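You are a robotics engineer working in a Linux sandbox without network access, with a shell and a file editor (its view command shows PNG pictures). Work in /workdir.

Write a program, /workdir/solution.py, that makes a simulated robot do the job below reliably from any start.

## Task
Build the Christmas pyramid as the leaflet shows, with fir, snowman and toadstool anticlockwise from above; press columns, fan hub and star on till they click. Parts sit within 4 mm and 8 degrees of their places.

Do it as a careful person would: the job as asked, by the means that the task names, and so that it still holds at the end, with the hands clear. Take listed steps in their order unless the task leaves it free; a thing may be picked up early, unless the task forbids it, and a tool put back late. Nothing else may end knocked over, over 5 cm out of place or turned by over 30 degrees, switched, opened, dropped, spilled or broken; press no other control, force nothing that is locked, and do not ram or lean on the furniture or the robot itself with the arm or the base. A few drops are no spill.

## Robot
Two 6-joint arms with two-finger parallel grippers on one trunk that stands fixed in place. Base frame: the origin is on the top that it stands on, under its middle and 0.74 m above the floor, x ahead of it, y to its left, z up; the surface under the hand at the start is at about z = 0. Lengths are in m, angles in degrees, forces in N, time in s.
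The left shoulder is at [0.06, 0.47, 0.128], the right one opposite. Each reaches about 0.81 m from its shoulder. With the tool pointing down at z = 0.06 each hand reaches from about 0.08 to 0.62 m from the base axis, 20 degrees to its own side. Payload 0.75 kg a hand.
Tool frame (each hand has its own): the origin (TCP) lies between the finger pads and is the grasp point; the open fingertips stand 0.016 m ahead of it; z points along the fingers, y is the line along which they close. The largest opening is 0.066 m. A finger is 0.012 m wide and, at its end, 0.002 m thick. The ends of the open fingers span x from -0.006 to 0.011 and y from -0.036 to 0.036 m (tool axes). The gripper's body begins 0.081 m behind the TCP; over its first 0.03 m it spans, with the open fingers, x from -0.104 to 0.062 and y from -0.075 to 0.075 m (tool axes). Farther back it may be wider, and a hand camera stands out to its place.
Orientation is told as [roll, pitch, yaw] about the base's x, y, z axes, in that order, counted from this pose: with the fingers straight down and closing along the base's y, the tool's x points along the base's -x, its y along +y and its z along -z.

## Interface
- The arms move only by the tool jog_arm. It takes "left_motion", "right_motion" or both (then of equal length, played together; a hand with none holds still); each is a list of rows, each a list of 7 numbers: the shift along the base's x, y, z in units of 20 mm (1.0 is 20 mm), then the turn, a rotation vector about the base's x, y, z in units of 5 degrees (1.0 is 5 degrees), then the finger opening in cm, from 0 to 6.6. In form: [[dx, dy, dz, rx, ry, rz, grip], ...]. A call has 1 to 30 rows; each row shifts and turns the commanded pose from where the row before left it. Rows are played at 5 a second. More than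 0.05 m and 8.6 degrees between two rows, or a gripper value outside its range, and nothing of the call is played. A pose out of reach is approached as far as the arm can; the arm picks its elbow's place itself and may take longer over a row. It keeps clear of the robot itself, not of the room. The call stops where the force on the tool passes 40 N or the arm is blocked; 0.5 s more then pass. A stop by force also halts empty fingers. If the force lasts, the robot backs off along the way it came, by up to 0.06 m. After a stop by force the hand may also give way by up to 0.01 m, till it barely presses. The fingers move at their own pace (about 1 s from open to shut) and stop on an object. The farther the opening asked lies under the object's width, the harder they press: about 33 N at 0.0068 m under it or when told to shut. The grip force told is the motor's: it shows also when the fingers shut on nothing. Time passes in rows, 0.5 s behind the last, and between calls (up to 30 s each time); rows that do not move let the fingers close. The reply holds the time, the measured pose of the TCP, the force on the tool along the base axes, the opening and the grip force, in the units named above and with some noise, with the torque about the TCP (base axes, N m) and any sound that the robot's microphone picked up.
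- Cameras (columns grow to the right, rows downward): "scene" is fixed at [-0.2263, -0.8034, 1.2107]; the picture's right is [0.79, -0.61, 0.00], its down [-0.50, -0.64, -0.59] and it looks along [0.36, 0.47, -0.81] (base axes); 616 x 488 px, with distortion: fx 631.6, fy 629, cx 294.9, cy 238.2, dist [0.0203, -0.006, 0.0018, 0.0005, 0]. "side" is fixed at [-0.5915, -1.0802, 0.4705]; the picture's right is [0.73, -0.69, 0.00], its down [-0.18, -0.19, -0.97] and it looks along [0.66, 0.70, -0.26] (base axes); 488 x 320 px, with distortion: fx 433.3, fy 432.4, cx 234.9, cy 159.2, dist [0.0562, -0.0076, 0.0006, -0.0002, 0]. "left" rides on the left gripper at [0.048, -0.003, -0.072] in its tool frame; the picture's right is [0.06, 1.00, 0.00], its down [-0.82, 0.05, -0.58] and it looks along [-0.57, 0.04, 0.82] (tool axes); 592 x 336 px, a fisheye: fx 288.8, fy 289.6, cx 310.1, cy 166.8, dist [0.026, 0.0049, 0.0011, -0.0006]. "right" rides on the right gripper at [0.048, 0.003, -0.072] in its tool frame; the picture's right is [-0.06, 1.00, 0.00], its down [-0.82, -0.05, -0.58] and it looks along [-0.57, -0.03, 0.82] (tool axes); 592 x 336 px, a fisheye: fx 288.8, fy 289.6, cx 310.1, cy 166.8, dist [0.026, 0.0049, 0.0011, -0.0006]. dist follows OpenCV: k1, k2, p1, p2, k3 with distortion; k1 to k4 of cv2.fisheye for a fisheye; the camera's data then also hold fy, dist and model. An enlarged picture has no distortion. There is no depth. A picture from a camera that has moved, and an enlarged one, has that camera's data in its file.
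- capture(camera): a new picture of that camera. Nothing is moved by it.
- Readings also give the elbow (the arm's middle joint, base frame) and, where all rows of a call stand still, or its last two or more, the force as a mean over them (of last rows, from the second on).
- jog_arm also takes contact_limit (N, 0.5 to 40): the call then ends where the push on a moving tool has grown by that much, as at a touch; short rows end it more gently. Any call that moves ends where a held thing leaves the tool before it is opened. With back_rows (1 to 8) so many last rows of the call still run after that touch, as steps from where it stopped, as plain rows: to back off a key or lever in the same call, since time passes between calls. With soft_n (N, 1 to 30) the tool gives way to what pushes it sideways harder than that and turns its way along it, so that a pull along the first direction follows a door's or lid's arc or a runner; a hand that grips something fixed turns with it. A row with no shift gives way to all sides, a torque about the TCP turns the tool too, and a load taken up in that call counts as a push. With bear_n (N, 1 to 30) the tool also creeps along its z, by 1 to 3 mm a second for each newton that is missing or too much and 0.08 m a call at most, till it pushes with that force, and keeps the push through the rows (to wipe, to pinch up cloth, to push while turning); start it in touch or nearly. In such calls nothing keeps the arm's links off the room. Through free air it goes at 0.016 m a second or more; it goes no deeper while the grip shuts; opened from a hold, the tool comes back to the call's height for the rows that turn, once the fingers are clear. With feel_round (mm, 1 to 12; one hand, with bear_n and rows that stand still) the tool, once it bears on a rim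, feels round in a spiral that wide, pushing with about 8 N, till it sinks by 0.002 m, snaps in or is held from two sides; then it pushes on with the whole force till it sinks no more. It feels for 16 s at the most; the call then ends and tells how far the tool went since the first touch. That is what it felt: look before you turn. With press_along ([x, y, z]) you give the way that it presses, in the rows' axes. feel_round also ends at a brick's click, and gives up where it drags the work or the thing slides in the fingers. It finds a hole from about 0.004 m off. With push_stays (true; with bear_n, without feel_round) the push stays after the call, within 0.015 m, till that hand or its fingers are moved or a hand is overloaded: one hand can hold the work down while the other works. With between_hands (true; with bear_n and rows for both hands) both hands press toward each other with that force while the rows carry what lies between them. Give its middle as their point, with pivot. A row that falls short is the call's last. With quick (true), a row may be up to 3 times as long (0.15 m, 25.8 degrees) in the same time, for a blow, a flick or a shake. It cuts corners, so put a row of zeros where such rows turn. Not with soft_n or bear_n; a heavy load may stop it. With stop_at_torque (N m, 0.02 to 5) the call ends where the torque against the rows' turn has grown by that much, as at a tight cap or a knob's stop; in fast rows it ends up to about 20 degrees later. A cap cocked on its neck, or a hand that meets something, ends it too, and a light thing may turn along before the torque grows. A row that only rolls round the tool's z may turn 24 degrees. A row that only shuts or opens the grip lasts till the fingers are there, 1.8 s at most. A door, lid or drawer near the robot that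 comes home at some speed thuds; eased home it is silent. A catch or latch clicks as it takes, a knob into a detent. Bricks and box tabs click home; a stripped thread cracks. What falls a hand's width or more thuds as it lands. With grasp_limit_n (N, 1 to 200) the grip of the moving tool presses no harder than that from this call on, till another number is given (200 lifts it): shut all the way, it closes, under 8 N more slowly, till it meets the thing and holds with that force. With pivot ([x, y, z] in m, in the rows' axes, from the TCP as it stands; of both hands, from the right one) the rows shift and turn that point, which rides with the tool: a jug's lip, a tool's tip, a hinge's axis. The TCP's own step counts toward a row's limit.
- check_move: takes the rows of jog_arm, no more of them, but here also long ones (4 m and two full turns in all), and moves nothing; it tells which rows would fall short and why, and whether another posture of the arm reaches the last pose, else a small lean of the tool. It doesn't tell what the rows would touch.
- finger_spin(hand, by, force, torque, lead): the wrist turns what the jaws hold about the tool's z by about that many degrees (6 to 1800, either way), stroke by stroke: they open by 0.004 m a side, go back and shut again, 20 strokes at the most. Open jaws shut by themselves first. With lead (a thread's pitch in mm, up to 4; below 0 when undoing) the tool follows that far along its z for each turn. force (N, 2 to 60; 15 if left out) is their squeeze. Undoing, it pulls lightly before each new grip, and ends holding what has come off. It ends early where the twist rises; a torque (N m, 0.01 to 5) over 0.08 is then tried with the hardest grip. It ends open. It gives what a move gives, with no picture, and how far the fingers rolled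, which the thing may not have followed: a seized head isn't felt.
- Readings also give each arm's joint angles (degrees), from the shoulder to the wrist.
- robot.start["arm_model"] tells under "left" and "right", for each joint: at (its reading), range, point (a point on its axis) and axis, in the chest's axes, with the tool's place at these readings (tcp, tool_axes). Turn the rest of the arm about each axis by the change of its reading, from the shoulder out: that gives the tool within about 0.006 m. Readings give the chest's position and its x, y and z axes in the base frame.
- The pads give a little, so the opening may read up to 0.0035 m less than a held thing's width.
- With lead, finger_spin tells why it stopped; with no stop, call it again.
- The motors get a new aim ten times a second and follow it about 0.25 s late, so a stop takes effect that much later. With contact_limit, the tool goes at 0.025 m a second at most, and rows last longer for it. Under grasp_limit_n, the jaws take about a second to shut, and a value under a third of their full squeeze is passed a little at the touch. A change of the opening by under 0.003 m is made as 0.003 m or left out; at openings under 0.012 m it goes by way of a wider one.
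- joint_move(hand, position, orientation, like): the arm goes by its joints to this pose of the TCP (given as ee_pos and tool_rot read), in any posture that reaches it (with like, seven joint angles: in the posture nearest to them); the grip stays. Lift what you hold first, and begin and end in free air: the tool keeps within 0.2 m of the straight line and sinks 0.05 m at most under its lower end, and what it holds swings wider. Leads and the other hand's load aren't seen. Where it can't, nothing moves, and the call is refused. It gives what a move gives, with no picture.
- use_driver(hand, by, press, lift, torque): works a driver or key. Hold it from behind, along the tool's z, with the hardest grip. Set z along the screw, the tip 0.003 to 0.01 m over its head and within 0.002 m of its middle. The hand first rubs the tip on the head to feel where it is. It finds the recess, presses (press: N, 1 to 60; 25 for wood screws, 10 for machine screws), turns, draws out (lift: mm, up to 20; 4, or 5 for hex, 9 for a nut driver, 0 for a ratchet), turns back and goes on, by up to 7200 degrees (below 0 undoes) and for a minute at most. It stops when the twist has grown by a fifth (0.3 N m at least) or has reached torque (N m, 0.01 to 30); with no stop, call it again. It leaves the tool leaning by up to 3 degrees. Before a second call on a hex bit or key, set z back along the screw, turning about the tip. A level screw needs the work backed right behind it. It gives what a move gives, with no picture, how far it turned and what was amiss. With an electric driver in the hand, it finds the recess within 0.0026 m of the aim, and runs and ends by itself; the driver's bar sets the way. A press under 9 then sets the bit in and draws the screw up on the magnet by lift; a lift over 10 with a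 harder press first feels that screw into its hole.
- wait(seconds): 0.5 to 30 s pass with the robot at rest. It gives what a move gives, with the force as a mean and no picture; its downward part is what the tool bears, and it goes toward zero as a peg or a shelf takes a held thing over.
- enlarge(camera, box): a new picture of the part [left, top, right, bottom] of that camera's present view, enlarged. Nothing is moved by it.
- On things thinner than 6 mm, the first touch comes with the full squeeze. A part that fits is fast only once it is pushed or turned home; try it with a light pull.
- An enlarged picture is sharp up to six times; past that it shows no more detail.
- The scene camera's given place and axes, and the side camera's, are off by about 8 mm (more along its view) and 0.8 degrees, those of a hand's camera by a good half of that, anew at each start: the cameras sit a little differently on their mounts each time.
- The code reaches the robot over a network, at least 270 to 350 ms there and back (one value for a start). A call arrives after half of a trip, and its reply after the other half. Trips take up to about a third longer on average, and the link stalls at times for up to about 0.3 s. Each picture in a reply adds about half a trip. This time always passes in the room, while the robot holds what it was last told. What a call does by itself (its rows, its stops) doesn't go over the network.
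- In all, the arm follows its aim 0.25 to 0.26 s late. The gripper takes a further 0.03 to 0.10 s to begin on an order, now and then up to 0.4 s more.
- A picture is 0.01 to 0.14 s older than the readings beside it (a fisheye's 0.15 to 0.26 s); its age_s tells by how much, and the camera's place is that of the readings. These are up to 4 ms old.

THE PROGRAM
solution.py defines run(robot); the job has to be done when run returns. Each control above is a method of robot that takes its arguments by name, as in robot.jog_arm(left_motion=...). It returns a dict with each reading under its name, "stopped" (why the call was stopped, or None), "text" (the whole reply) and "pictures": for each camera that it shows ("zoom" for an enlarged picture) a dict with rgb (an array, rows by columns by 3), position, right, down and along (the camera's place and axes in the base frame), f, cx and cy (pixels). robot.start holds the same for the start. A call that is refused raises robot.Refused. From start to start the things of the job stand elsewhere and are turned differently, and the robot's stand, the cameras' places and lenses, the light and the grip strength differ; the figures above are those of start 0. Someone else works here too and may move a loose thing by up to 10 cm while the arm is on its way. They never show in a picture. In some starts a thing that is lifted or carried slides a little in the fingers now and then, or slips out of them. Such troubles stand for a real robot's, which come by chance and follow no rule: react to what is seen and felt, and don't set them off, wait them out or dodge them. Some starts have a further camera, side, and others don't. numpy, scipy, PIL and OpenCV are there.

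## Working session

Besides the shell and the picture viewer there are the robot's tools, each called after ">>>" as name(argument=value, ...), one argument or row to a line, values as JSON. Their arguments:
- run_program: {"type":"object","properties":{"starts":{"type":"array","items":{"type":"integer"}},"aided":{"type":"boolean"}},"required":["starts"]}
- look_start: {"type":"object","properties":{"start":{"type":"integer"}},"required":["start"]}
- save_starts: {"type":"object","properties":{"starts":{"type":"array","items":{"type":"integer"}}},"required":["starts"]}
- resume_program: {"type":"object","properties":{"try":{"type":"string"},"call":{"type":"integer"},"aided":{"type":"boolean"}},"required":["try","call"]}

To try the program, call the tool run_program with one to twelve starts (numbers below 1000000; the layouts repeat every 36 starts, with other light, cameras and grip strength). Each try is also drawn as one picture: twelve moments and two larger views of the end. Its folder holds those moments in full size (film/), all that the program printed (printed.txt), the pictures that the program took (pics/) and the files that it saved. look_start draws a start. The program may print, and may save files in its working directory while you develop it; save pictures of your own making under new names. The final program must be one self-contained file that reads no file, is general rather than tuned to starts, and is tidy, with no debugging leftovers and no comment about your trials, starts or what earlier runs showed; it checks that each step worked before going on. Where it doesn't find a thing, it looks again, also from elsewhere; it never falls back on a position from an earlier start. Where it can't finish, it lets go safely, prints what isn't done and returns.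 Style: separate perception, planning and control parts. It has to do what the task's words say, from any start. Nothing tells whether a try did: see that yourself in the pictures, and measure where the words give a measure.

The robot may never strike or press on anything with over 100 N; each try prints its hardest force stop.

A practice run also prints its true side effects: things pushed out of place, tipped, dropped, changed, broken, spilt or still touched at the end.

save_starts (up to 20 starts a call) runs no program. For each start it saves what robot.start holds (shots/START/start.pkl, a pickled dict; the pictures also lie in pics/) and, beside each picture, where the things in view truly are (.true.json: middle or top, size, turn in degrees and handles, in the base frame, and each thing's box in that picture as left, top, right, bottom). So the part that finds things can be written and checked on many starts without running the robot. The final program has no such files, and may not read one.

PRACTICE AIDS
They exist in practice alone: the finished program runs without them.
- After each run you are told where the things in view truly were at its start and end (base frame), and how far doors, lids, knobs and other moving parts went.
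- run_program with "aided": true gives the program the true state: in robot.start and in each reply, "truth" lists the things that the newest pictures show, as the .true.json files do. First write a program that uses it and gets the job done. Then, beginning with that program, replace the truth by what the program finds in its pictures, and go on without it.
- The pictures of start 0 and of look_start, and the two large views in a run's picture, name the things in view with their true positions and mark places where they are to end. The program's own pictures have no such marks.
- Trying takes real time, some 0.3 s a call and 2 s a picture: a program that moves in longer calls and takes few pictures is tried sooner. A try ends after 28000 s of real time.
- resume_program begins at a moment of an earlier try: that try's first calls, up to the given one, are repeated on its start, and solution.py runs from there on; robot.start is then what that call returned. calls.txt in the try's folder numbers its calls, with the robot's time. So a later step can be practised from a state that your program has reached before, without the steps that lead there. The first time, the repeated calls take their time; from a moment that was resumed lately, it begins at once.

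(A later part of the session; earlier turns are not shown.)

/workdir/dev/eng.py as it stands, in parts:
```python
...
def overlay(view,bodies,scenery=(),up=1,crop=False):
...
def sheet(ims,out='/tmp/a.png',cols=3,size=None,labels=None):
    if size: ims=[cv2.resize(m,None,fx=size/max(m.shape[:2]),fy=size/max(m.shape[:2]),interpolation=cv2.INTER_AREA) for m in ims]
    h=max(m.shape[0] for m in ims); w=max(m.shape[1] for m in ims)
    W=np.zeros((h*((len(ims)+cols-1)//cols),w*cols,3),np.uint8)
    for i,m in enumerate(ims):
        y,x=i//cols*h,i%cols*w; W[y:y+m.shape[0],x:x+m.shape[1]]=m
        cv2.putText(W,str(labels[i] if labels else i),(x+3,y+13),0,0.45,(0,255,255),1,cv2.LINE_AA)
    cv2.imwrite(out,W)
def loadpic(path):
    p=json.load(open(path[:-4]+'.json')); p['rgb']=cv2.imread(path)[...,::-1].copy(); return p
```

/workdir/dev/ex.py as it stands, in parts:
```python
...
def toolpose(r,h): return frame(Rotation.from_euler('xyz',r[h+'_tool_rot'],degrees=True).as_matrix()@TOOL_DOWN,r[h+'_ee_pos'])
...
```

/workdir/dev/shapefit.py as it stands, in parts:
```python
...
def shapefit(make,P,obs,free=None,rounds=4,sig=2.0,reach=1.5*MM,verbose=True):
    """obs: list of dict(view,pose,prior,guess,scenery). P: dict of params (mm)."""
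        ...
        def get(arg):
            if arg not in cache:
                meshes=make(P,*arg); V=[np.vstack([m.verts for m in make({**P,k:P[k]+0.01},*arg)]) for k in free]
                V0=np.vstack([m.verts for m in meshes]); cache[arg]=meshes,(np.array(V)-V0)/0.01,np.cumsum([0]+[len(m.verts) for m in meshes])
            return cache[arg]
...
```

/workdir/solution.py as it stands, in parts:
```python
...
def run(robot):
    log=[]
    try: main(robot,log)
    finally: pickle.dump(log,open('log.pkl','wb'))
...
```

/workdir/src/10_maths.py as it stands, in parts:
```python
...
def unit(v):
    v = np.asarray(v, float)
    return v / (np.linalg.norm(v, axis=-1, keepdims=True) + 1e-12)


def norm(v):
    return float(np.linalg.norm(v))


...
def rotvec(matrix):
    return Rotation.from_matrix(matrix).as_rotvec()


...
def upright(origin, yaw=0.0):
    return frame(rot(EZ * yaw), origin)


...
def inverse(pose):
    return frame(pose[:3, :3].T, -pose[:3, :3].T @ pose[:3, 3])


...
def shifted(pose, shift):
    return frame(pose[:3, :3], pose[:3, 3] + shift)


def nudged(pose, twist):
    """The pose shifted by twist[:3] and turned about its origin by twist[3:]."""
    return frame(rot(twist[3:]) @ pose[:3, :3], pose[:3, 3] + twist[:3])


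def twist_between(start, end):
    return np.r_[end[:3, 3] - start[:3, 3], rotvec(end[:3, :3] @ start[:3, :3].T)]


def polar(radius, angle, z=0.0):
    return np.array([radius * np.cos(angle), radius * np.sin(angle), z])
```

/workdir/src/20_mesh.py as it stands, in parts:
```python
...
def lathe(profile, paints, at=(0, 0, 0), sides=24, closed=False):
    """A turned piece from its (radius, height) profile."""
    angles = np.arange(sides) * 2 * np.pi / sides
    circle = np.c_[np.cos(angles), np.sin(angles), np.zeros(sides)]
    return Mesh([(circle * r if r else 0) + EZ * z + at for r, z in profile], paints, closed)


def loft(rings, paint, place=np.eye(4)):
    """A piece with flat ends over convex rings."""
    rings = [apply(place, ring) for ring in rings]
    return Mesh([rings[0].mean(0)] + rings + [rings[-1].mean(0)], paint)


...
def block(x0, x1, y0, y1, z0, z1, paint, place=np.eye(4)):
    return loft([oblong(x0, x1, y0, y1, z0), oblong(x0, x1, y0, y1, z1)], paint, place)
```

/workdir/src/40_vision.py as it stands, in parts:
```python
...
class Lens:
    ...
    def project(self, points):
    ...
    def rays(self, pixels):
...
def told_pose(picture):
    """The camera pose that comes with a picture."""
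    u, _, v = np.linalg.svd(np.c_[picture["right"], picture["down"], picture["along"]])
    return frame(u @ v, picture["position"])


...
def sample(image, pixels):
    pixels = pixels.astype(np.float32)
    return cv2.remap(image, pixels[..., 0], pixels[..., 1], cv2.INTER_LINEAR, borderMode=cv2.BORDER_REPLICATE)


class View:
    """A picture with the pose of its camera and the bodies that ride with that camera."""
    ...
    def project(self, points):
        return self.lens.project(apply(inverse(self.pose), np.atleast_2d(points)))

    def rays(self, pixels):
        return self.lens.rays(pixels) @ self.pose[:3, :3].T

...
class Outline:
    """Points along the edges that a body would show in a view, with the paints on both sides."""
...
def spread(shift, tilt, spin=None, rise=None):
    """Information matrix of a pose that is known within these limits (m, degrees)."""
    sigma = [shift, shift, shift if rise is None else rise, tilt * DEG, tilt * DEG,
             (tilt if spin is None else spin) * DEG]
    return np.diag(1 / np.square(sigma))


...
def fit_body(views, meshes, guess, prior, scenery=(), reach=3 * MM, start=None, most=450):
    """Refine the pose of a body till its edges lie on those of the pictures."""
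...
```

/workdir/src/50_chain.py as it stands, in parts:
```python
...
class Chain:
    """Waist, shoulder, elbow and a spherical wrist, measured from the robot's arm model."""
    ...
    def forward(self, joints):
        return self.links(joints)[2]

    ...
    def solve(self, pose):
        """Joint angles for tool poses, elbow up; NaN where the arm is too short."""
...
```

```bash
cd /workdir/dev; cat > c3.py <<'E'
from ex import *
D=pickle.load(open('cal008.pkl','rb')); s0=pickle.load(open('/workdir/shots/0/start.pkl','rb'))
ch=Chain(s0['arm_model']['right'],np.array([0,0,0.128])); E=[d for d in D if d['name']=='hyst']
off=np.array([-1.39,-0.06,0.03,3.76,-0.08,-4.15])*DEG; mo=np.array([2.57,0.15,1.75,-0.14,-0.21,-0.18])*[MM,MM,MM,DEG,DEG,DEG]
B=upright([.318+.32*MM,-.042+1.31*MM,-.76*MM],-.13*DEG); q0=ch.solve(E[6]['cmd']); print(q0/DEG)
for d in E:
    Q=ch.solve(d['tool']); C=ch.forward(Q+off)@nudged(inverse(d['tool'])@d['cam'],mo)
    t=twist_between(B,C@inverse(d['cam'])@d['fit'])*[1e3,1e3,1e3,57,57,57]
    print(d['j'],'%5.1f'%d['k'],np.round((Q-q0)/DEG,2),np.round(t,1),np.round(d['force'],1))
E
python c3.py
```

```text
[59.407 17.282 73.954 -0.    88.764  0.489]
0   1.8 [ 1.23  1.78 -1.32  0.51  0.44 -0.06] [ 0.1  0.1 -0.  -0.1  0.   0. ] [5.1 7.7 2.5]
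0   1.5 [ 1.25  1.75 -1.31  0.51  0.45 -0.04] [ 0.1  0.1 -0.1 -0.1  0.1  0. ] [3.9 8.  1.4]
0   1.2 [ 1.23  1.73 -1.31  0.61  0.47 -0.06] [ 0.   0.  -0.  -0.1  0.   0. ] [ 2.6  4.  -0.6]
0   0.9 [ 1.11  1.69 -1.27  0.61  0.47 -0.08] [ 0.1  0.1 -0.1 -0.1  0.  -0. ] [ 0.9  4.9 -0.7]
0   0.6 [ 0.68  1.63 -1.27  0.61  0.44 -0.01] [ 0.   0.5  0.  -0.1  0.1  0. ] [2.7 6.1 0.8]
0   0.3 [ 0.39  1.6  -1.26  0.71  0.46 -0.1 ] [ 0.1  0.  -0.1 -0.1  0.1  0. ] [2.2 7.  1.7]
0   0.0 [ 0.19  1.55 -1.2   0.71  0.55 -0.  ] [ 0.1 -0.2  0.2 -0.1  0.   0. ] [2.7 5.9 1.4]
0  -1.8 [-1.8   1.55 -1.19  0.61  0.73  0.11] [-0.2 -0.   0.  -0.1  0.1  0. ] [ 1.   1.3 -2. ]
0  -1.5 [-1.8   1.45 -1.1   0.81  0.53  0.11] [-0.2  0.1 -0.1 -0.1  0.1  0. ] [4.  5.1 0.6]
0  -1.2 [-1.66  1.46 -1.12  0.61  0.56  0.15] [-0.1  0.1 -0.  -0.1  0.1  0. ] [2.5 3.1 1.1]
0  -0.9 [-1.4   1.44 -1.09  0.61  0.45  0.21] [ 0.1 -0.3 -0.3 -0.1  0.1  0. ] [3.7 5.3 0.7]
0  -0.6 [-1.15  1.38 -1.01  0.61  0.42  0.16] [ 0.  -0.1  0.1 -0.1  0.1 -0. ] [5.4 6.5 1.3]
0  -0.3 [-0.88  1.41 -1.09  0.71  0.47  0.22] [ 0.  -0.2 -0.1 -0.1  0.1  0. ] [ 2.9  3.4 -0.2]
0   0.0 [-0.69  1.37 -1.09  0.71  0.41  0.02] [ 0.   0.1 -0.  -0.1  0.1  0. ] [4.4 7.8 1.7]
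1   1.8 [-0.51  2.12 -1.06  0.71  0.44  0.  ] [ 0.2  0.1 -0.  -0.1  0.   0. ] [ 0.3 -1.   2.5]
1   1.5 [-0.54  2.12 -1.07  0.71  0.74 -0.03] [ 0.1 -0.  -0.2 -0.1  0.  -0. ] [-3.1 -5.5 -0.9]
1   1.2 [-0.53  2.16 -1.1   0.61  0.74 -0.02] [ 0.  -0.   0.2 -0.1  0.   0. ] [-0.3 -2.  -0.5]
1   0.9 [-0.46  2.14 -1.08  0.71  0.43  0.05] [ 0.2 -0.1 -0.1 -0.1  0.   0. ] [1.9 3.5 0.3]
1   0.6 [-0.44  2.1  -1.05  0.72  0.54  0.07] [ 0.1  0.  -0.1 -0.1  0.  -0. ] [ 1.8  2.3 -0.8]
1   0.3 [-0.45  2.06 -1.1   0.82  0.64  0.06] [-0.  -0.2 -0.1 -0.1  0.1  0. ] [ 4.9  6.3 -0.1]
1   0.0 [-0.45  1.97 -1.07  0.81  0.79 -0.03] [ 0.1 -0.  -0.1 -0.1  0.  -0. ] [ 1.5  1.2 -2.6]
1  -1.8 [-0.43  0.05 -1.13  0.8   0.58 -0.02] [ 0.2  0.  -0.1 -0.   0.1  0. ] [ 2.9  5.  -0.5]
1  -1.5 [-0.41  0.07 -1.26  0.59  0.58  0.1 ] [ 0.1 -0.  -0.  -0.1  0.1  0. ] [ 1.3  1.1 -0.3]
1  -1.2 [-0.42 -0.04 -1.14  0.79  0.47  0.09] [ 0.2 -0.1  0.1 -0.   0.1  0.1] [-0.5 -1.  -0.7]
1  -0.9 [-0.39 -0.03 -1.17  0.69  0.59  0.12] [ 0.1 -0.1  0.1 -0.1  0.1  0.1] [-0.8 -3.7 -0.6]
1  -0.6 [-0.37  0.01 -1.19  0.69  0.47  0.13] [ 0.2 -0.1  0.1 -0.1  0.1  0. ] [1.9 1.1 2.2]
1  -0.3 [-0.33  0.24 -1.19  0.7   0.54  0.18] [ 0.1 -0.  -0.  -0.1  0.1  0. ] [-2.4 -3.8 -0.7]
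1   0.0 [-0.35  0.26 -1.07  0.69  0.3   0.15] [ 0.1  0.2  0.1 -0.   0.1  0. ] [ 1.1 -0.5  3. ]
2   2.4 [-0.32  0.63  0.98  0.73  0.48  0.19] [-0.2 -0.4 -0.6 -0.1  0.1  0. ] [1.4 2.  2.9]
2   2.0 [-0.35  0.7   0.96  0.73  0.53  0.16] [ 0.1 -0.  -0.  -0.1  0.1  0. ] [-2.8 -3.7  0.3]
2   1.6 [-0.3   0.71  0.96  0.53  0.52  0.21] [ 0.  -0.1 -0.1 -0.1  0.1  0. ] [-2.8 -4.8 -1.6]
2   1.2 [-0.29  0.75  0.85  0.62  0.39  0.12] [ 0.1 -0.1 -0.1 -0.1  0.1  0. ] [-2.9 -4.4 -2.3]
2   0.8 [-0.31  0.79  0.3   0.81  0.51  0.  ] [ 0.   0.2  0.2 -0.1  0.1  0. ] [-4.3 -7.5 -4.3]
2   0.4 [-0.33  0.81 -0.2   0.61  0.59 -0.02] [ 0.1 -0.   0.  -0.1  0.1  0. ] [-3.9 -7.4 -2.9]
2   0.0 [-0.28  0.77 -0.54  0.71  0.55  0.03] [-0.   0.  -0.1 -0.1  0.1 -0. ] [-5.  -7.2 -3.4]
2  -2.4 [-0.29  0.81 -3.1   0.68  0.48  0.02] [ 0.4  0.2  0.1 -0.1  0.1  0. ] [-4.  -7.5 -3.2]
2  -2.0 [-0.32  0.87 -3.21  0.69  0.73 -0.01] [ 0.2  0.2  0.1 -0.1  0.1  0. ] [-1.4 -3.9 -2. ]
2  -1.6 [-0.31  0.78 -2.8   0.69  0.42  0.  ] [ 0.1  0.1 -0.  -0.1  0.1  0. ] [2.9 3.8 3.3]
2  -1.2 [-0.32  0.81 -2.76  0.69  0.64 -0.01] [ 0.3  0.1 -0.  -0.   0.1  0. ] [ 0.6 -0.7  0.3]
2  -0.8 [-0.26  0.84 -2.54  0.59  0.6   0.06] [ 0.3  0.2  0.  -0.1  0.1  0. ] [1.6 1.7 2.5]
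2  -0.4 [-0.26  0.83 -1.95  0.6   0.61  0.06] [ 0.3  0.   0.2 -0.   0.1  0. ] [1.9 3.5 3.3]
2   0.0 [-0.25  0.78 -1.64  0.6   0.55  0.06] [ 0.1  0.2  0.1 -0.1  0.1  0. ] [1.9 1.2 2.1]
3   4.8 [-0.22  0.91 -1.74  5.    0.88  0.06] [-0.1 -0.1  0.  -0.1  0.1  0. ] [1.4 2.6 2.4]
3   4.0 [-0.25  0.84 -1.39  5.    0.6   0.01] [-0.1  0.1  0.1 -0.   0.   0. ] [1.6 2.9 3. ]
3   3.2 [-0.27  0.87 -1.4   3.8   0.8   0.02] [-0.1  0.2  0.1 -0.1  0.1  0. ] [-1.3 -2.   0.2]
3   2.4 [-0.23  0.92 -1.42  3.1   0.56  0.05] [ 0.1 -0.  -0.1 -0.1  0.1  0. ] [-0.3 -0.7 -0.1]
3   1.6 [-0.21  0.93 -1.42  2.5   0.77  0.09] [ 0.1  0.2 -0.1 -0.1  0.   0. ] [-2.1 -2.5 -0.1]
3   0.8 [-0.2   0.9  -1.4   1.5   0.59  0.1 ] [ 0.1  0.2 -0.  -0.1  0.   0. ] [-0.5 -1.8 -0.2]
3   0.0 [-0.22  0.97 -1.45  0.9   0.68 -0.01] [ 0.1  0.1  0.1 -0.   0.1  0. ] [-0.4 -1.1  0.4]
3  -4.8 [-0.24  0.93 -1.36 -4.    0.67  0.02] [ 0.2 -0.2  0.2 -0.1  0.1  0. ] [-1.  -0.7 -0.6]
3  -4.0 [-0.19  0.93 -1.33 -3.8   0.73  0.07] [ 0.2 -0.3  0.  -0.1  0.1  0. ] [-1.1 -3.9 -1.5]
3  -3.2 [-0.23  0.89 -1.29 -2.5   0.62  0.02] [ 0.2  0.1  0.1 -0.1  0.1  0. ] [-1.7 -2.6 -1. ]
3  -2.4 [-0.2   1.01 -1.49 -1.8   0.79  0.04] [ 0.  -0.  -0.2 -0.1  0.1  0. ] [-1.5 -2.6 -0.8]
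3  -1.6 [-0.19  0.97 -1.38 -1.1   0.72  0.03] [ 0.4 -0.2 -0.1 -0.1  0.1 -0. ] [-1.6 -1.8 -0.7]
3  -0.8 [-0.2   1.03 -1.44 -0.4   0.81  0.02] [-0.1 -0.  -0.1 -0.1  0.1  0. ] [ 0.  -0.8  0.8]
3   0.0 [-0.24  1.04 -1.41  0.5   0.77 -0.02] [ 0.   0.1  0.2 -0.1  0.1  0. ] [-1.  -3.4 -0.9]
4   3.6 [-0.18  1.05 -1.48  0.63  4.13  0.07] [-0.3 -0.1 -0.1 -0.1  0.1  0. ] [1.  2.9 0.9]
4   3.0 [-0.21  1.06 -1.5   0.53  4.23  0.04] [-0.2  0.   0.1 -0.   0.1  0. ] [-2.2 -4.6 -1.4]
4   2.4 [-0.21  1.05 -1.46  0.63  3.71  0.04] [ 0.1  0.1 -0.3 -0.1  0.1  0. ] [-2.1 -3.4 -1.4]
4   1.8 [-0.22  1.03 -1.18  0.72  2.25  0.01] [ 0.1 -0.   0.  -0.1  0.1  0. ] [3.5 5.7 2.5]
4   1.2 [-0.23  1.01 -1.16  0.51  1.65 -0.01] [ 0.1 -0.1  0.1 -0.1  0.1  0. ] [1.8 2.  0.8]
4   0.6 [-0.18  0.99 -1.09  0.61  0.89  0.03] [ 0.1 -0.  -0.  -0.1  0.1  0. ] [2.6 3.5 1.5]
4   0.0 [-0.25  1.01 -1.11  0.6   0.39 -0.04] [-0.   0.   0.2 -0.1  0.1  0. ] [ 1.   0.9 -0.9]
4  -3.6 [-0.18  1.04 -1.17  0.57 -2.87  0.09] [ 0.4 -0.  -0.1 -0.1  0.   0. ] [ 0.1 -0.1 -0.1]
4  -3.0 [-0.19  1.04 -1.18  0.47 -2.56  0.1 ] [ 0.2  0.3 -0.2 -0.1  0.1 -0. ] [ 0.1  0.8 -0.4]
4  -2.4 [-0.2   1.06 -1.19  0.68 -1.77  0.08] [ 0.3  0.2  0.1 -0.1  0.1  0. ] [1.3 3.  0.7]
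4  -1.8 [-0.19  1.01 -1.09  0.59 -1.63  0.  ] [ 0.2 -0.  -0.2 -0.1  0.1  0. ] [3.  3.7 2.4]
4  -1.2 [-0.2   0.97 -1.03  0.59 -0.75 -0.01] [ 0.  -0.3  0.1 -0.1  0.1  0. ] [-0.5 -1.3 -1.4]
4  -0.6 [-0.23  0.98 -1.03  0.59 -0.65 -0.03] [ 0.1 -0.1  0.1 -0.1  0.1 -0. ] [2.2 3.7 0.5]
4   0.0 [-0.18  1.02 -1.06  0.5   0.13  0.03] [ 0.1  0.  -0.1 -0.1  0.1  0. ] [2.3 2.  0.5]
5   4.8 [-0.15  0.95 -0.97  0.53  0.38  4.56] [-0.1  0.1 -0.  -0.1  0.1  0. ] [1.3 1.8 1. ]
5   4.0 [-0.17  0.94 -0.94  0.43  0.37  4.44] [-0.   0.  -0.1 -0.1  0.1  0. ] [4.1 6.3 2.5]
5   3.2 [-0.18  0.91 -0.87  0.63  0.32  3.63] [ 0.1  0.1  0.1 -0.1  0.1  0. ] [0.9 1.6 0.9]
5   2.4 [-0.18  0.91 -0.88  0.52  0.34  2.93] [ 0.1 -0.1  0.  -0.1  0.1  0. ] [0.3 1.4 0.7]
5   1.6 [-0.18  0.9  -0.86  0.72  0.33  2.03] [-0.  -0.1 -0.1 -0.1  0.1  0. ] [0.6 2.4 1.3]
5   0.8 [-0.19  0.87 -0.82  0.61  0.33  1.21] [-0.1 -0.  -0.2 -0.1  0.1  0. ] [-0.2 -0.6 -0.3]
5   0.0 [-0.17  0.89 -0.81  0.71  0.31  0.33] [ 0.2 -0.2  0.2 -0.1  0.1  0. ] [0.9 3.5 2. ]
5  -4.8 [-0.2   0.93 -0.86  0.67  0.38 -4.2 ] [ 0.   0.2 -0.  -0.   0.   0. ] [1.4 1.1 0.4]
5  -4.0 [-0.17  0.93 -0.87  0.77  0.39 -4.17] [ 0.   0.   0.1 -0.1  0.1  0. ] [0.4 2.7 1.3]
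5  -3.2 [-0.18  0.9  -0.82  0.68  0.35 -3.38] [ 0.2  0.3  0.1 -0.1  0.1  0. ] [ 1.1  1.7 -0.1]
5  -2.4 [-0.21  0.88 -0.79  0.59  0.33 -2.6 ] [ 0.1 -0.1 -0.1 -0.1  0.1  0. ] [1.  1.9 1.7]
5  -1.6 [-0.17  0.89 -0.81  0.69  0.33 -1.77] [-0.   0.1 -0.3 -0.1  0.1  0. ] [1.4 2.7 1.8]
5  -0.8 [-0.18  0.86 -0.74  0.6   0.29 -0.97] [ 0.2  0.3 -0.  -0.1  0.1  0. ] [1.7 2.  0.5]
5   0.0 [-0.2   0.86 -0.74  0.8   0.28 -0.49] [-0.1  0.   0.1 -0.1  0.1  0. ] [2.  3.1 0.7]
```

```bash
cd /workdir/dev; cat > c4.py <<'E'
from ex import *
from scipy.optimize import least_squares
L=pickle.load(open('/workdir/runs/008_start0/log.pkl','rb'))
pts={'right':[[(138,255),(149,294),(441,238),(434,279)],[(185,253),(193,291),(392,241),(388,282)],[(147,210),(160,300),(415,194),(413,294)],[(178,160),(193,293),(368,147),(369,284)]],
'left':[[(146,234),(151,271),(428,254),(420,288)],[(192,238),(195,275),(385,250),(378,289)],[(151,180),(153,280),(403,198),(392,284)],[(181,127),(180,258),(357,141),(344,266)]]}
mo={'left':[5.01,2.93,-4.71,0.33,-0.27,0.12],'right':[2.7,0.16,0.23,-0.19,-0.19,-0.2]}
for h in pts:
    E=[e for e in L if e['name']=='fingerz' and e['hand']==h][:4]
    def res(x):
        o=[]
        for e,p in zip(E,pts[h]):
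            g=e['r'][h+'_finger_gap']*1e3; M=nudged(inverse(toolpose(e['r'],h))@told_pose(e['zoom']),np.array(mo[h])*[MM,MM,MM,DEG,DEG,DEG])
            v=View(e['zoom'],M); X=np.array([[x[0],-g/2-x[4],x[1]],[x[2],-g/2-x[5],x[3]],[x[0],g/2+x[4],x[1]],[x[2],g/2+x[5],x[3]]])
            X=X@rot(np.array([x[8],0,x[7]])*DEG).T+[0,x[6],0]
            o.append(v.project(X*MM)-p)
        return np.r_[np.ravel(o),x[8]*3]
    r=least_squares(res,[6,16,-5,16,0,0,0,0,0]); print(h,[e['r'][h+'_finger_gap'] for e in E],r.x.round(2),np.round(r.fun,0))
Ms=[]
for i in range(6):
    s=pickle.load(open(f'/workdir/shots/{i}/start.pkl','rb')); M=inverse(toolpose(s,'left'))@told_pose(s['pictures']['left']); print(M[:3,3]*1e3,rotvec(M[:3,:3])/DEG)
print(L[0]['r']['text'])
E
python c4.py
```

```text
right [0.066, 0.045, 0.025, 0.012] [ 8.89 16.21 -0.75 15.66 -0.01 -0.16 -0.11 -0.03 -0.19] [-1.  0. -1. -0. -1.  1. -0.  1.  1. -1.  1. -0.  0.  0.  1. -1.  0. -1.  1.  1.  0.  1. -0. -5. -1. -2. -0.  1. -0.  1.  0.  2. -1.]
left [0.066, 0.045, 0.025, 0.012] [ 8.49 18.64 -1.01 17.48  0.   -0.17 -0.47  0.41  0.17] [ 0. -0.  0.  2.  1. -3.  0.  0.  0. -2. -0. -1. -0. -2. -0. -4.  1.  1.  0. -9.  0. -1. -1.  1. -0.  3. -0.  2.  0. -0. -0.  4.  1.]
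[ 48.071  -2.719 -71.695] [-28.108 -26.326  83.605]
[ 47.443  -2.437 -71.386] [-28.26  -26.529  83.485]
[ 47.98   -2.081 -71.484] [-28.148 -26.438  83.685]
[ 48.008  -3.294 -71.394] [-28.067 -26.503  83.658]
[ 46.718  -2.405 -71.481] [-28.036 -26.488  83.711]
[ 46.469  -3.273 -71.326] [-28.139 -26.519  83.608]
time_s: 7.0
left_ee_pos: [0.3308, 0.4967, 0.2801]
left_tool_rot: [0.1, -9.8, 0.3]
left_ft_force: [4.1, -1.4, 2.5]
left_moment: [0.03, 0.09, 0.09]
left_finger_gap: 0.066
left_finger_force: 0.0
left_joint angles: [-6.3, -22.1, 0.0, 102.8, 1.0, 89.6, -6.0]
left_elbow: [0.0031, 0.4641, 0.428]
right_ee_pos: [0.1337, -0.3396, 0.0759]
right_tool_rot: [0.3, -30.5, 59.2]
right_ft_force: [0.5, 2.3, 2.6]
right_moment: [-0.07, 0.1, -0.05]
right_finger_gap: 0.066
right_finger_force: 0.0
right_joint angles: [62.1, -64.4, 0.0, 166.6, -1.6, 47.4, 3.6]
right_elbow: [-0.0549, -0.6859, 0.311]
right hand out of reach, approached as far as the arm can: row 21 (row 21: the arm would meet the robot's body; short by 0.021 m and 0.0 degrees)
right joints allow a turn about the tool's z of: [10.0, -20.0]
chest position: [0.0, 0.0001, 0.1279]
chest axes: [[1.0, 0.0, 0.0], [0.0, 1.0, 0.0], [0.0, 0.0, 1.0]]
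```

```bash
cd /workdir/dev; cat > f_finger2.py <<'E'
from shapefit import *
from ex import *
L=pickle.load(open('/workdir/runs/008_start0/log.pkl','rb'))
mo={'left':[5.2,3.3,-6.8,0.33,-0.27,-0.2],'right':[2.5,0.27,0.3,-0.19,-0.19,-0.2]}
def make(P,gap):
    g=type('P',(),P); out=[]
    for s in (1,-1):
        y=lambda a:s*(gap/2+a)
        out.append(loft([[(g.a0,y(g.y0),g.z0),(g.a1,y(0),g.z1),(g.a1,y(g.t),g.z1),(g.a0,y(g.t),g.z0)],
                         [(g.b0,y(g.y1),-30),(g.b1,y(g.y1),-30),(g.b1,y(g.c),-30),(g.b0,y(g.c),-30)]],BLACK))
    return out
def bump(gap): return [block(-25,29,s*(gap/2-3),s*(gap/2+45),-70,-24,BLACK) for s in (1,-1)]
P=dict(a0=-0.9,a1=8.7,z0=15.7,z1=16.3,t=1.3,b0=-14,b1=16,c=22,y0=0,y1=2.)
obs=[]
oi=Outline.__init__
def init(s,*a,**k):
    oi(s,*a,**k); m=s.plain
    for n in ['points','pixels','across','step','plain']: setattr(s,n,getattr(s,n)[m])
    s.paint=s.paint[:,m]; s.own=s.own[:,m]; s.source=(s.source[0][m],s.source[1][m])
Outline.__init__=init
for e in L:
    h=e['hand']
    if e['name'] in('finger','fingerz') and e['r'][h+'_finger_gap']>0.005:
        gap=e['r'][h+'_finger_gap']*1e3; M=nudged(inverse(toolpose(e['r'],h))@told_pose(e['zoom']),np.array(mo[h])*[MM,MM,MM,DEG,DEG,DEG])
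        obs.append(dict(view=View(e['zoom'],M),pose=np.eye(4),guess=np.eye(4),prior=spread(0.3*MM,0.1),arg=(gap,),scenery=[(bump(gap),np.eye(4))]))
P=shapefit(make,P,obs,free=['b0','b1','c','y1'],rounds=6,sig=5,reach=4*MM)
P=shapefit(make,P,obs,free=[k for k in P if k!='b1'],rounds=4,sig=2,reach=1*MM)
print(np.array([twist_between(np.eye(4),o['pose'])*[1e3,1e3,1e3,57,57,57] for o in obs]).round(2))
sheet([overlay(o['view'],[(make(P,*o['arg']),o['pose'])],o['scenery']) for o in [obs[k] for k in (1,5,7,9,13,15,0,4,8)]],'/tmp/b.png',size=480)
E
python f_finger2.py
```

```text
q [0.   0.38 0.53 0.85]
b0=-17.50(?0.6), b1=24.58, c=2.90(?0.2), y1=4.05(?0.2)
q [0.   0.35 0.55 0.86]
a0=-1.11, a1=9.30, z0=16.48(?0.2), z1=16.75(?0.2), t=-0.03, b0=-16.83(?0.3), c=4.18(?0.2), y0=-0.07, y1=4.22
[[-0.08 -0.24 -0.45 -0.04  0.04  0.08]
 [-0.29  0.04 -0.23 -0.08  0.07  0.14]
 [-0.07 -0.13 -0.12 -0.02 -0.01  0.03]
 [-0.26  0.06  0.16 -0.06 -0.04  0.06]
 [ 0.18 -0.07  0.11 -0.   -0.    0.  ]
 [-0.32  0.16  0.07 -0.   -0.    0.  ]
 [ 0.    0.    0.    0.    0.    0.  ]
 [ 0.    0.    0.    0.    0.    0.  ]
 [-0.1   0.11 -0.11  0.08  0.04 -0.12]
 [-0.3   0.2   0.19  0.1   0.06 -0.2 ]
 [ 0.04 -0.29  0.1   0.07 -0.02 -0.06]
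 [-0.21 -0.19  0.46  0.1  -0.06 -0.11]
 [ 0.22 -0.25  0.13  0.   -0.01  0.  ]
 [-0.23 -0.07  0.2   0.   -0.01 -0.  ]
 [ 0.05 -0.13  0.01  0.    0.   -0.  ]
 [ 0.15  0.11  0.07 -0.   -0.   -0.  ]]
```

View /tmp/b.png

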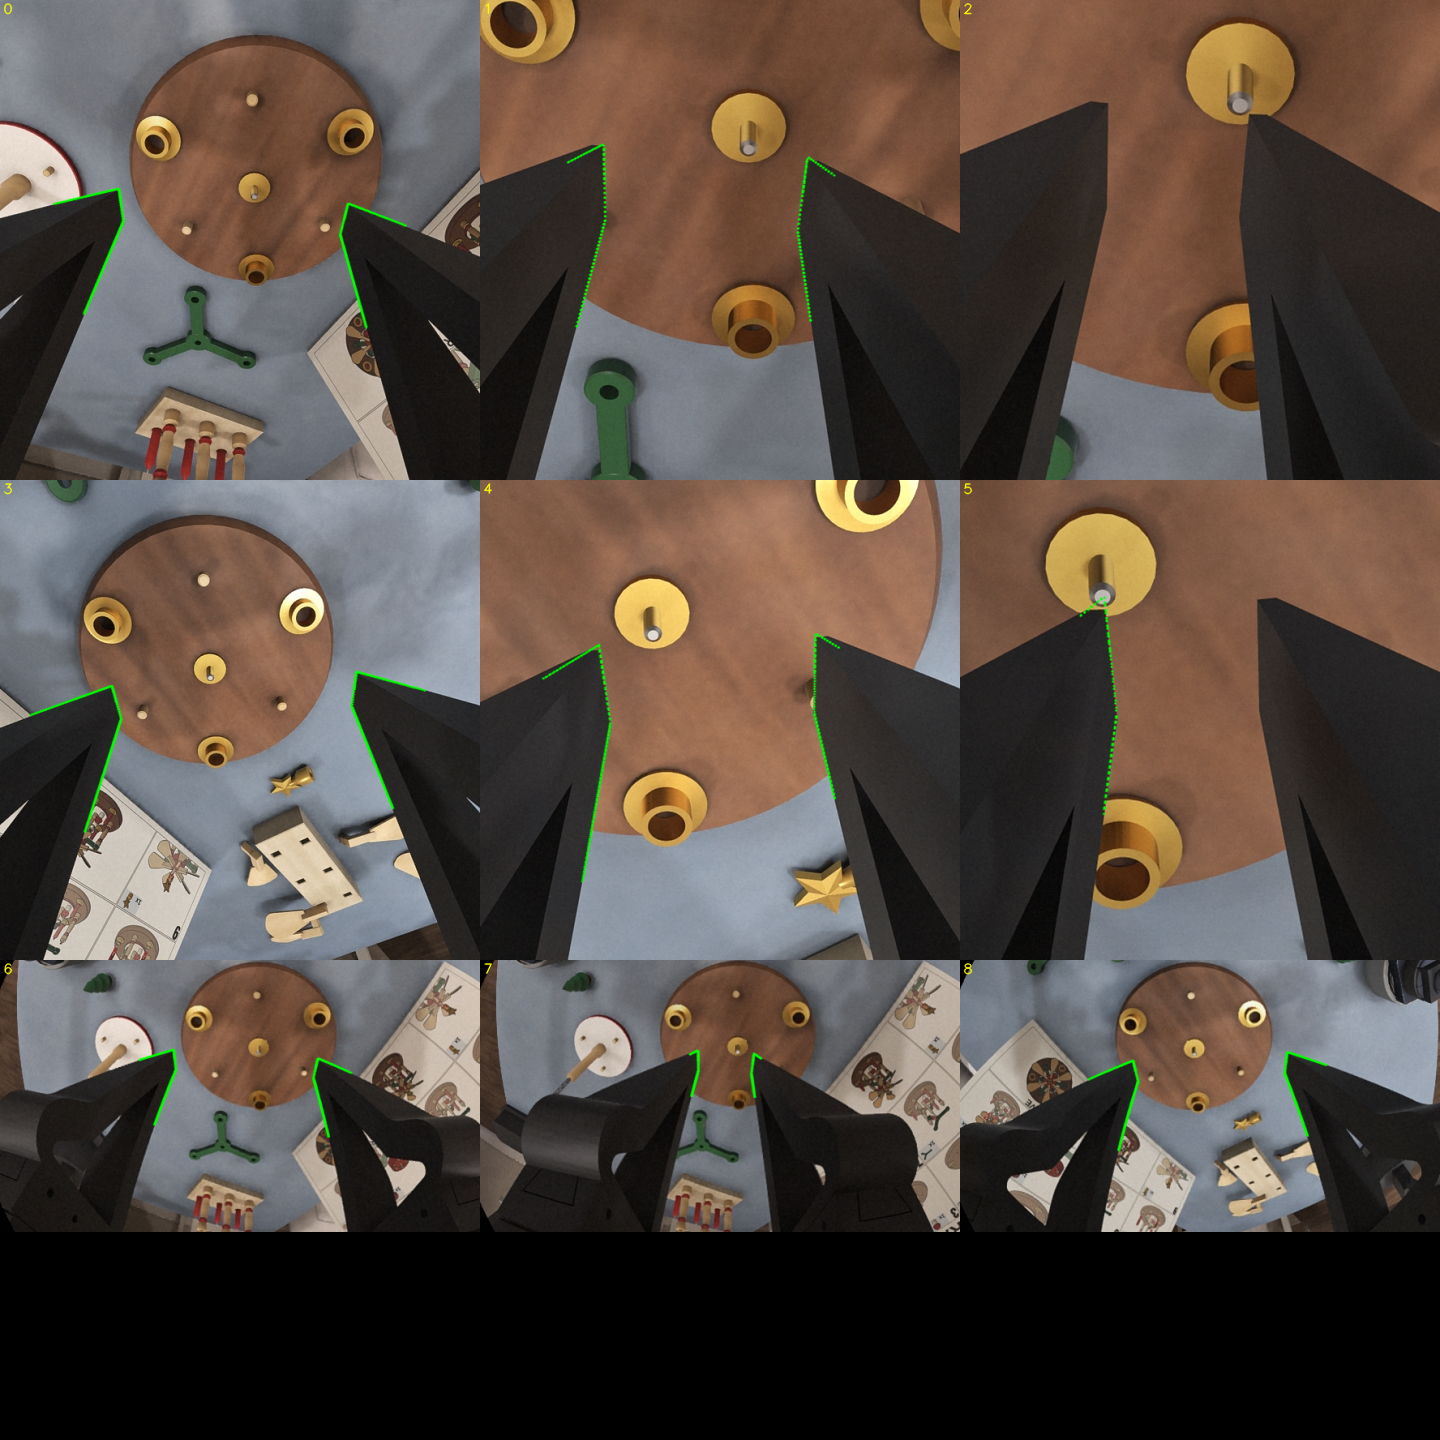

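```bash
cd /workdir/dev; cat > c5.py <<'E'
from ex import *
from scipy.optimize import least_squares
L=pickle.load(open('/workdir/runs/008_start0/log.pkl','rb'))
mo={'left':[5.2,3.3,-6.8,0.33,-0.27,-0.2],'right':[2.5,0.27,0.3,-0.19,-0.19,-0.2]}
obs=[]
for e in L:
    h=e['hand']
    if e['name']=='fingerz':
        gap=e['r'][h+'_finger_gap']*1e3; M=nudged(inverse(toolpose(e['r'],h))@told_pose(e['zoom']),np.array(mo[h])*[MM,MM,MM,DEG,DEG,DEG]); v=View(e['zoom'],M)
        g=v.tone[...,2]
        for s in (-1,1):
            A=v.project(np.array([8.7,s*(gap/2+2.5),16.3])*MM)[0]; P=[]
            for x in range(int(A[0]),590 if s>0 else 2,s*6):
                y0=int(A[1]+abs(x-A[0])*0.45); a,b=max(0,y0-45),y0+45; col=g[a:b,x]; d=col[:-2]-col[2:]; k=np.argmax(d*(col[2:]<4.5)); P.append((x,a+k+1))
            obs.append((v,s,gap,v.rays(np.array(P,float))))
def res(x):
    o=[]
    for v,s,gap,r in obs:
        C=np.array([8.7,s*(gap/2+x[0]),16.3])*MM; Dd=np.array([x[1],s*(gap/2+x[2]),-30])*MM; n=unit(np.cross(C-v.eye,Dd-v.eye)); o.append(r@n*1000)
    return np.concatenate(o)
r=least_squares(res,[1.3,16,22],loss='cauchy'); print(r.x,np.median(np.abs(r.fun)))
E
python c5.py
```

```text
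[ 1.711 18.39  20.554] 1.573366895278852
```

```bash
cd /workdir/dev; cat > s0.py <<'E'
from shapefit import *
from ex import *
S0=pickle.load(open('/workdir/shots/0/start.pkl','rb'))
CH={h:Chain(S0['arm_model'][h],np.array([0,0,0.128])) for h in('left','right')}
CAL={'left':([0.1,-0.32,-0.43,-0.85,-0.11,1.88],[4.47,3.38,-5.26,0.5,-0.2,0.15],[0.26,-1.04,2.65]),'right':([-1.39,-0.06,0.03,3.76,-0.08,-4.15],[2.57,0.15,1.75,-0.14,-0.21,-0.18],[0.32,1.31,-0.76])}
def calview(e,key='zoom'):
    pic=e[key]; h=e.get('hand') or min(CH,key=lambda h:norm(np.array(pic['position'])-e['r'][h+'_ee_pos'])); T=toolpose(e['r'],h); o,m,b=CAL[h]
    C=CH[h].forward(CH[h].solve(T)+np.array(o)*DEG)@nudged(inverse(T)@told_pose(pic),np.array(m)*[MM,MM,MM,DEG,DEG,DEG])
    return View(pic,shifted(C,-np.array(b)*MM))
V={}
for run in('005','008'):
    for e in pickle.load(open(f'/workdir/runs/{run}_start0/log.pkl','rb')):
        if e['name'] not in('cal','hyst','finger','fingerz'): V[e['name']+run[-1]+('b' if e['name']+run[-1] in V else '')]=calview(e)
def grid(v,axis,out,zr,rr=20,ppm=6):
    """picture resampled on the upright plane through the axis that faces the camera"""
    d=unit(np.r_[(np.array(axis)[:2]-v.eye[:2]),0]); s=np.cross(d,EZ); r,z=np.meshgrid(np.arange(-rr,rr,1/ppm),np.arange(zr[1],zr[0],-1/ppm))
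    X=np.r_[axis[:2],0]+(r[...,None]*s+z[...,None]*EZ)*MM; im=sample(np.ascontiguousarray(v.rgb[...,::-1]),v.project(X.reshape(-1,3)).reshape(r.shape+(2,)))
    for k in range(0,zr[1],5):
        y=int((zr[1]-k)*ppm); cv2.line(im,(0,y),(8,y),(0,255,255)); 
        if k%10==0: cv2.putText(im,str(k),(10,y+4),0,0.35,(0,255,255))
    for k in range(-15,16,5): cv2.line(im,(int((rr+k)*ppm),0),(int((rr+k)*ppm),8),(0,255,255))
    print('elev',np.degrees(np.arctan2(v.eye[2]-zr[1]*MM/2,norm(np.array(axis)[:2]-v.eye[:2]))))
    return im
E
python - <<'E'
from s0 import *
print(list(V))
sheet([grid(V['column8'],[.380,-.399],0,(0,150)),grid(V['taper8'],[.377,-.455],0,(-5,85),ppm=8),grid(V['snowman8'],[.164,-.294],0,(-10,65),ppm=8),grid(V['turntable8'],[.136,-.144],0,(-10,145)),grid(V['turn5'],[.082,-.054],0,(-15,65),ppm=8)],'/tmp/a.png',cols=5)
E
```

```text
['snow5', 'toad5', 'yoke5', 'col5', 'taper5', 'vane_r5', 'vane15', 'vane25', 'hub5', 'star5', 'turn5', 'snowman8', 'toadstool8', 'fir8', 'turntable8', 'taper8', 'column8', 'yoke8', 'base8', 'base8b', 'hub8']
elev 14.511504539646774
elev 24.649288852810997
elev 30.204866460061
elev 34.63236530047219
elev 42.6294032175124
```

View /tmp/a.png

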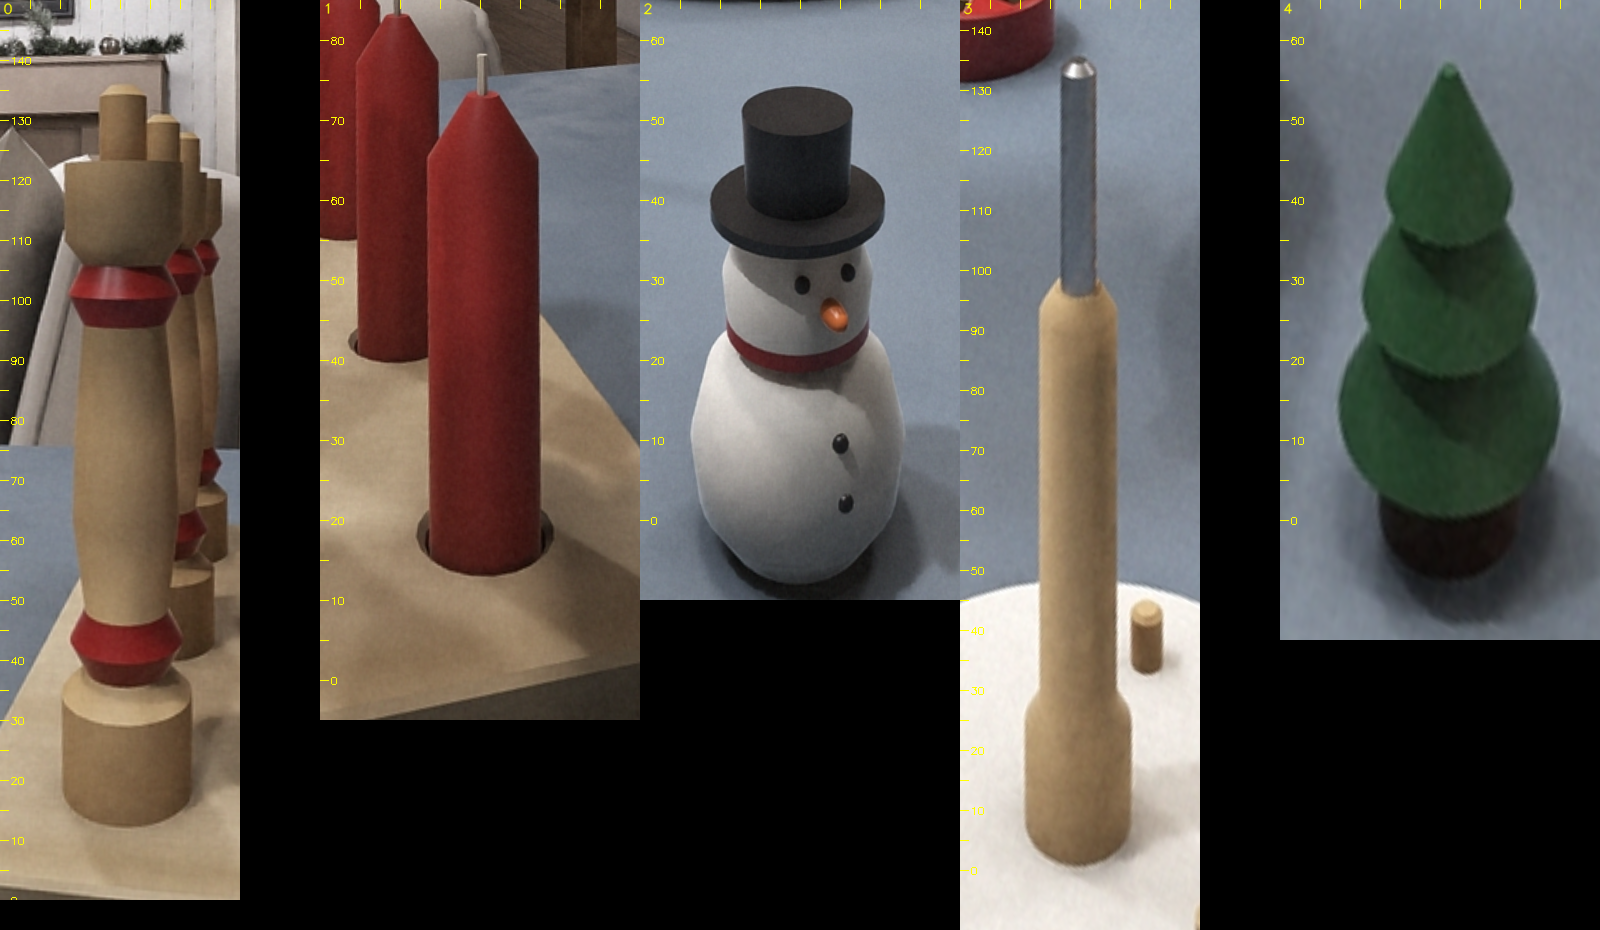

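```bash
cd /workdir/dev; cat > f_lathes.py <<'E'
from s0 import *
def gen(profile,paints,fixed=(),sides=24,extra=None):
    P={}; 
    def make(P):
        pr=[tuple(P[x] if isinstance(x,str) else x for x in p) for p in profile]
        return [lathe(pr,paints,sides=sides)]+(extra(P) if extra else [])
    return make
out=[]
def run(name,make,P,views,pos,scen=(),yaw=0,spin=0.01,free=None,**k):
    obs=[dict(view=V[n] if isinstance(n,str) else n,pose=upright(p,yaw),guess=upright(p,yaw),prior=spread(1*MM,0.3,spin,0.5*MM),scenery=scen) for n,p in zip(views,pos*len(views) if len(pos)==1 else pos)]
    print(name); P=shapefit(make,P,obs,rounds=5,sig=1,reach=1.2*MM,free=free)
    for o in obs: print('  ',twist_between(o['guess'],o['pose'])*[1e3,1e3,1e3,57,57,57]); out.append(overlay(o['view'],[(make(P),o['pose'])],scen,crop=440))
    return P
if __name__=='__main__':
    run('column',gen([(0,0),('r0',0),('r0','z0'),('n','z1'),('r1','z2'),('n','z3'),('r2','z4'),('n2','z5'),('r3','z6'),('n2','z7'),('r4','z8'),('r4','z9'),('t','z9'),('t','za'),('tc',118),(0,118)],[WOOD]*3+[RED]*2+[WOOD]*2+[RED]*2+[WOOD]*6),
      dict(r0=10.8,z0=15,n=7,z1=20,r1=9.3,z2=25,z3=30,r2=8.5,z4=48,n2=7,z5=77,r3=9,z6=82,z7=87,r4=9.8,z8=92,z9=105,t=4,za=117,tc=3),['column8','col5'],[[.380,-.399,.0185]])
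    rack=[([block(300,560,-490,-370,0,18.5,PALE)],np.eye(4))]
    run('taper',gen([(0,0),('r',0),('r','z'),('t','h'),(0,'h')],RED),dict(r=7,z=59.5,t=1.5,h=67.5),['taper8','taper5','column8'],[[.377,-.455,.006]],rack)
    run('snow',gen([(0,0),('r0',0),('r1','z1'),('r2','z2'),('r3','z3'),('r3','z4'),('r5','z5'),('r6','z6'),('r7','z6'),('r7','z7'),('r8','z7'),('r8','h'),(0,'h')],[WHITE]*4+[RED]+[WHITE]*2+[BLACK]*5),
      dict(r0=9.5,r1=13.3,z1=10,r2=12,z2=20,r3=8.6,z3=25.5,z4=28,r5=9.2,z5=32,r6=8,z6=38.5,r7=10.9,z7=40,r8=6.9,h=51.5),['snowman8','snow5'],[[.164,-.294,0]])
    pegs=lambda P:[lathe([(0,0),(P['R'],0),(P['R'],P['d']),(P['Rw'],P['d']),(0,P['d'])],[RED,RED,RED,WHITE],sides=48)]+[lathe([(0,P['d']),(P['g'],P['d']),(P['g'],P['gh']-1),(P['g']-1,P['gh']),(0,P['gh'])],WOOD,at=polar(P['gR'],k*120*DEG),sides=12) for k in range(3)]
    m=gen([(0,'d'),('r0','d'),('r0','z0'),('r1','z1'),('r1','z2'),('r2','z3'),('s','z3'),('s',134),('st',135),(0,135)],[WOOD]*6+[STEEL]*3,extra=pegs)
    Pt=dict(d=7,R=51.5,Rw=50.5,g=3,gh=17,gR=36,r0=8.9,z0=25,r1=6.4,z1=31,z2=93,r2=4,z3=98,s=3,st=2)
    for y in(-10,20,-40,-70):
        G=upright([.136,-.144,0],y*DEG); print(y,fit_body([V['turn5']],m(Pt),G,spread(1*MM,.3,20),reach=4*MM).quality)
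    run('turn',m,Pt,['turntable8','turn5','snowman8'],[[.136,-.144,0]],yaw=-10*DEG,spin=10)
    z=loadpic('/workdir/runs/002_start0/pics/008_zoom.png')
    run('fir',gen([(0,0),('t',0),('t','z0'),('r0','z0'),('n0','z1'),('r1','z1'),('n1','z2'),('r2','z2'),(1,55),(0,55)],[HOLLOW]*2+[GREEN]*7),dict(t=8.7,z0=14,r0=13.8,n0=6.5,z1=28,r1=10.8,n1=5,z2=41,r2=8),['turn5'],[[.082,-.054,0]])
    L=pickle.load(open('/workdir/runs/007_start2/log.pkl','rb')); out.append(cv2.resize(L[1]['zoom']['rgb'][...,::-1],(440,440)))
    sheet(out,'/tmp/a.png',cols=4)
E
python f_lathes.py
```

```text
column
q [0.5  0.54 0.58 0.67]
r0=10.87, z0=15.88(?0.2), n=6.90(?0.2), z1=20.25(?0.3), r1=9.23, z2=24.86(?0.2), z3=29.76(?0.2), r2=9.04, z4=47.64(?0.8), n2=6.94, z5=78.00(?0.2), r3=9.19, z6=82.76(?0.2), z7=87.73(?0.2), r4=9.90, z8=91.87(?0.3), z9=104.79(?0.2), t=3.90, za=115.90(?0.2), tc=2.19(?0.3)
   [ 1.6   -0.955 -0.348 -0.348  0.023  0.   ]
   [ 0.276 -0.072 -0.26  -0.08  -0.313  0.   ]
taper
q [0.56 0.69 0.82 0.83]
r=6.87, z=59.48(?0.4), t=1.95, h=67.36(?0.4)
   [-0.461 -0.545 -0.098 -0.348  0.091 -0.   ]
   [-0.637 -0.637 -0.151 -0.339 -0.006 -0.   ]
   [ 0.441 -0.542  0.21  -0.243  0.088 -0.   ]
snow
q [0.64 0.66 0.67 0.7 ]
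r0=10.24(?0.3), r1=13.44, z1=11.06(?0.4), r2=11.63(?0.2), z2=19.49(?0.6), r3=8.92, z3=24.84(?0.3), z4=26.77(?0.3), r5=9.36, z5=31.66(?0.5), r6=7.19(?0.7), z6=39.25(?0.3), r7=10.86, z7=40.70(?0.3), r8=6.90, h=51.64(?0.3)
   [-0.207  0.488 -0.434  0.123  0.015  0.   ]
   [-0.94  -0.176  0.263  0.36  -0.143 -0.   ]
-10 0.5238731047278192
20 0.522224738338247
-40 0.5448160151388355
-70 0.5423822375202497
turn
q [0.52 0.53 0.54 0.56]
d=6.54, R=52.14, Rw=50.94, g=3.02(?0.7), gh=17.02(?0.7), gR=35.99(?0.8), r0=8.74, z0=23.71(?0.7), r1=6.45, z1=30.36(?0.9), z2=92.47(?0.5), r2=3.91(?0.2), z3=96.80(?0.2), s=2.99, st=1.30(?0.8)
   [ 0.262  2.133  0.155  0.303 -0.083 -0.304]
   [ 0.693  2.188  0.113  0.435 -0.106 -0.162]
   [0.2   0.129 0.205 0.191 0.026 0.121]
fir
q [0.92 0.92 0.92 0.92]
t=8.22(?0.3), z0=13.71(?0.5), r0=13.74(?0.2), n0=6.52(?0.9), z1=27.84(?0.6), r1=10.68(?0.2), n1=4.84(?0.8), z2=40.77(?0.7), r2=7.74(?0.3)
   [1.037 0.666 0.114 0.043 0.022 0.   ]
```

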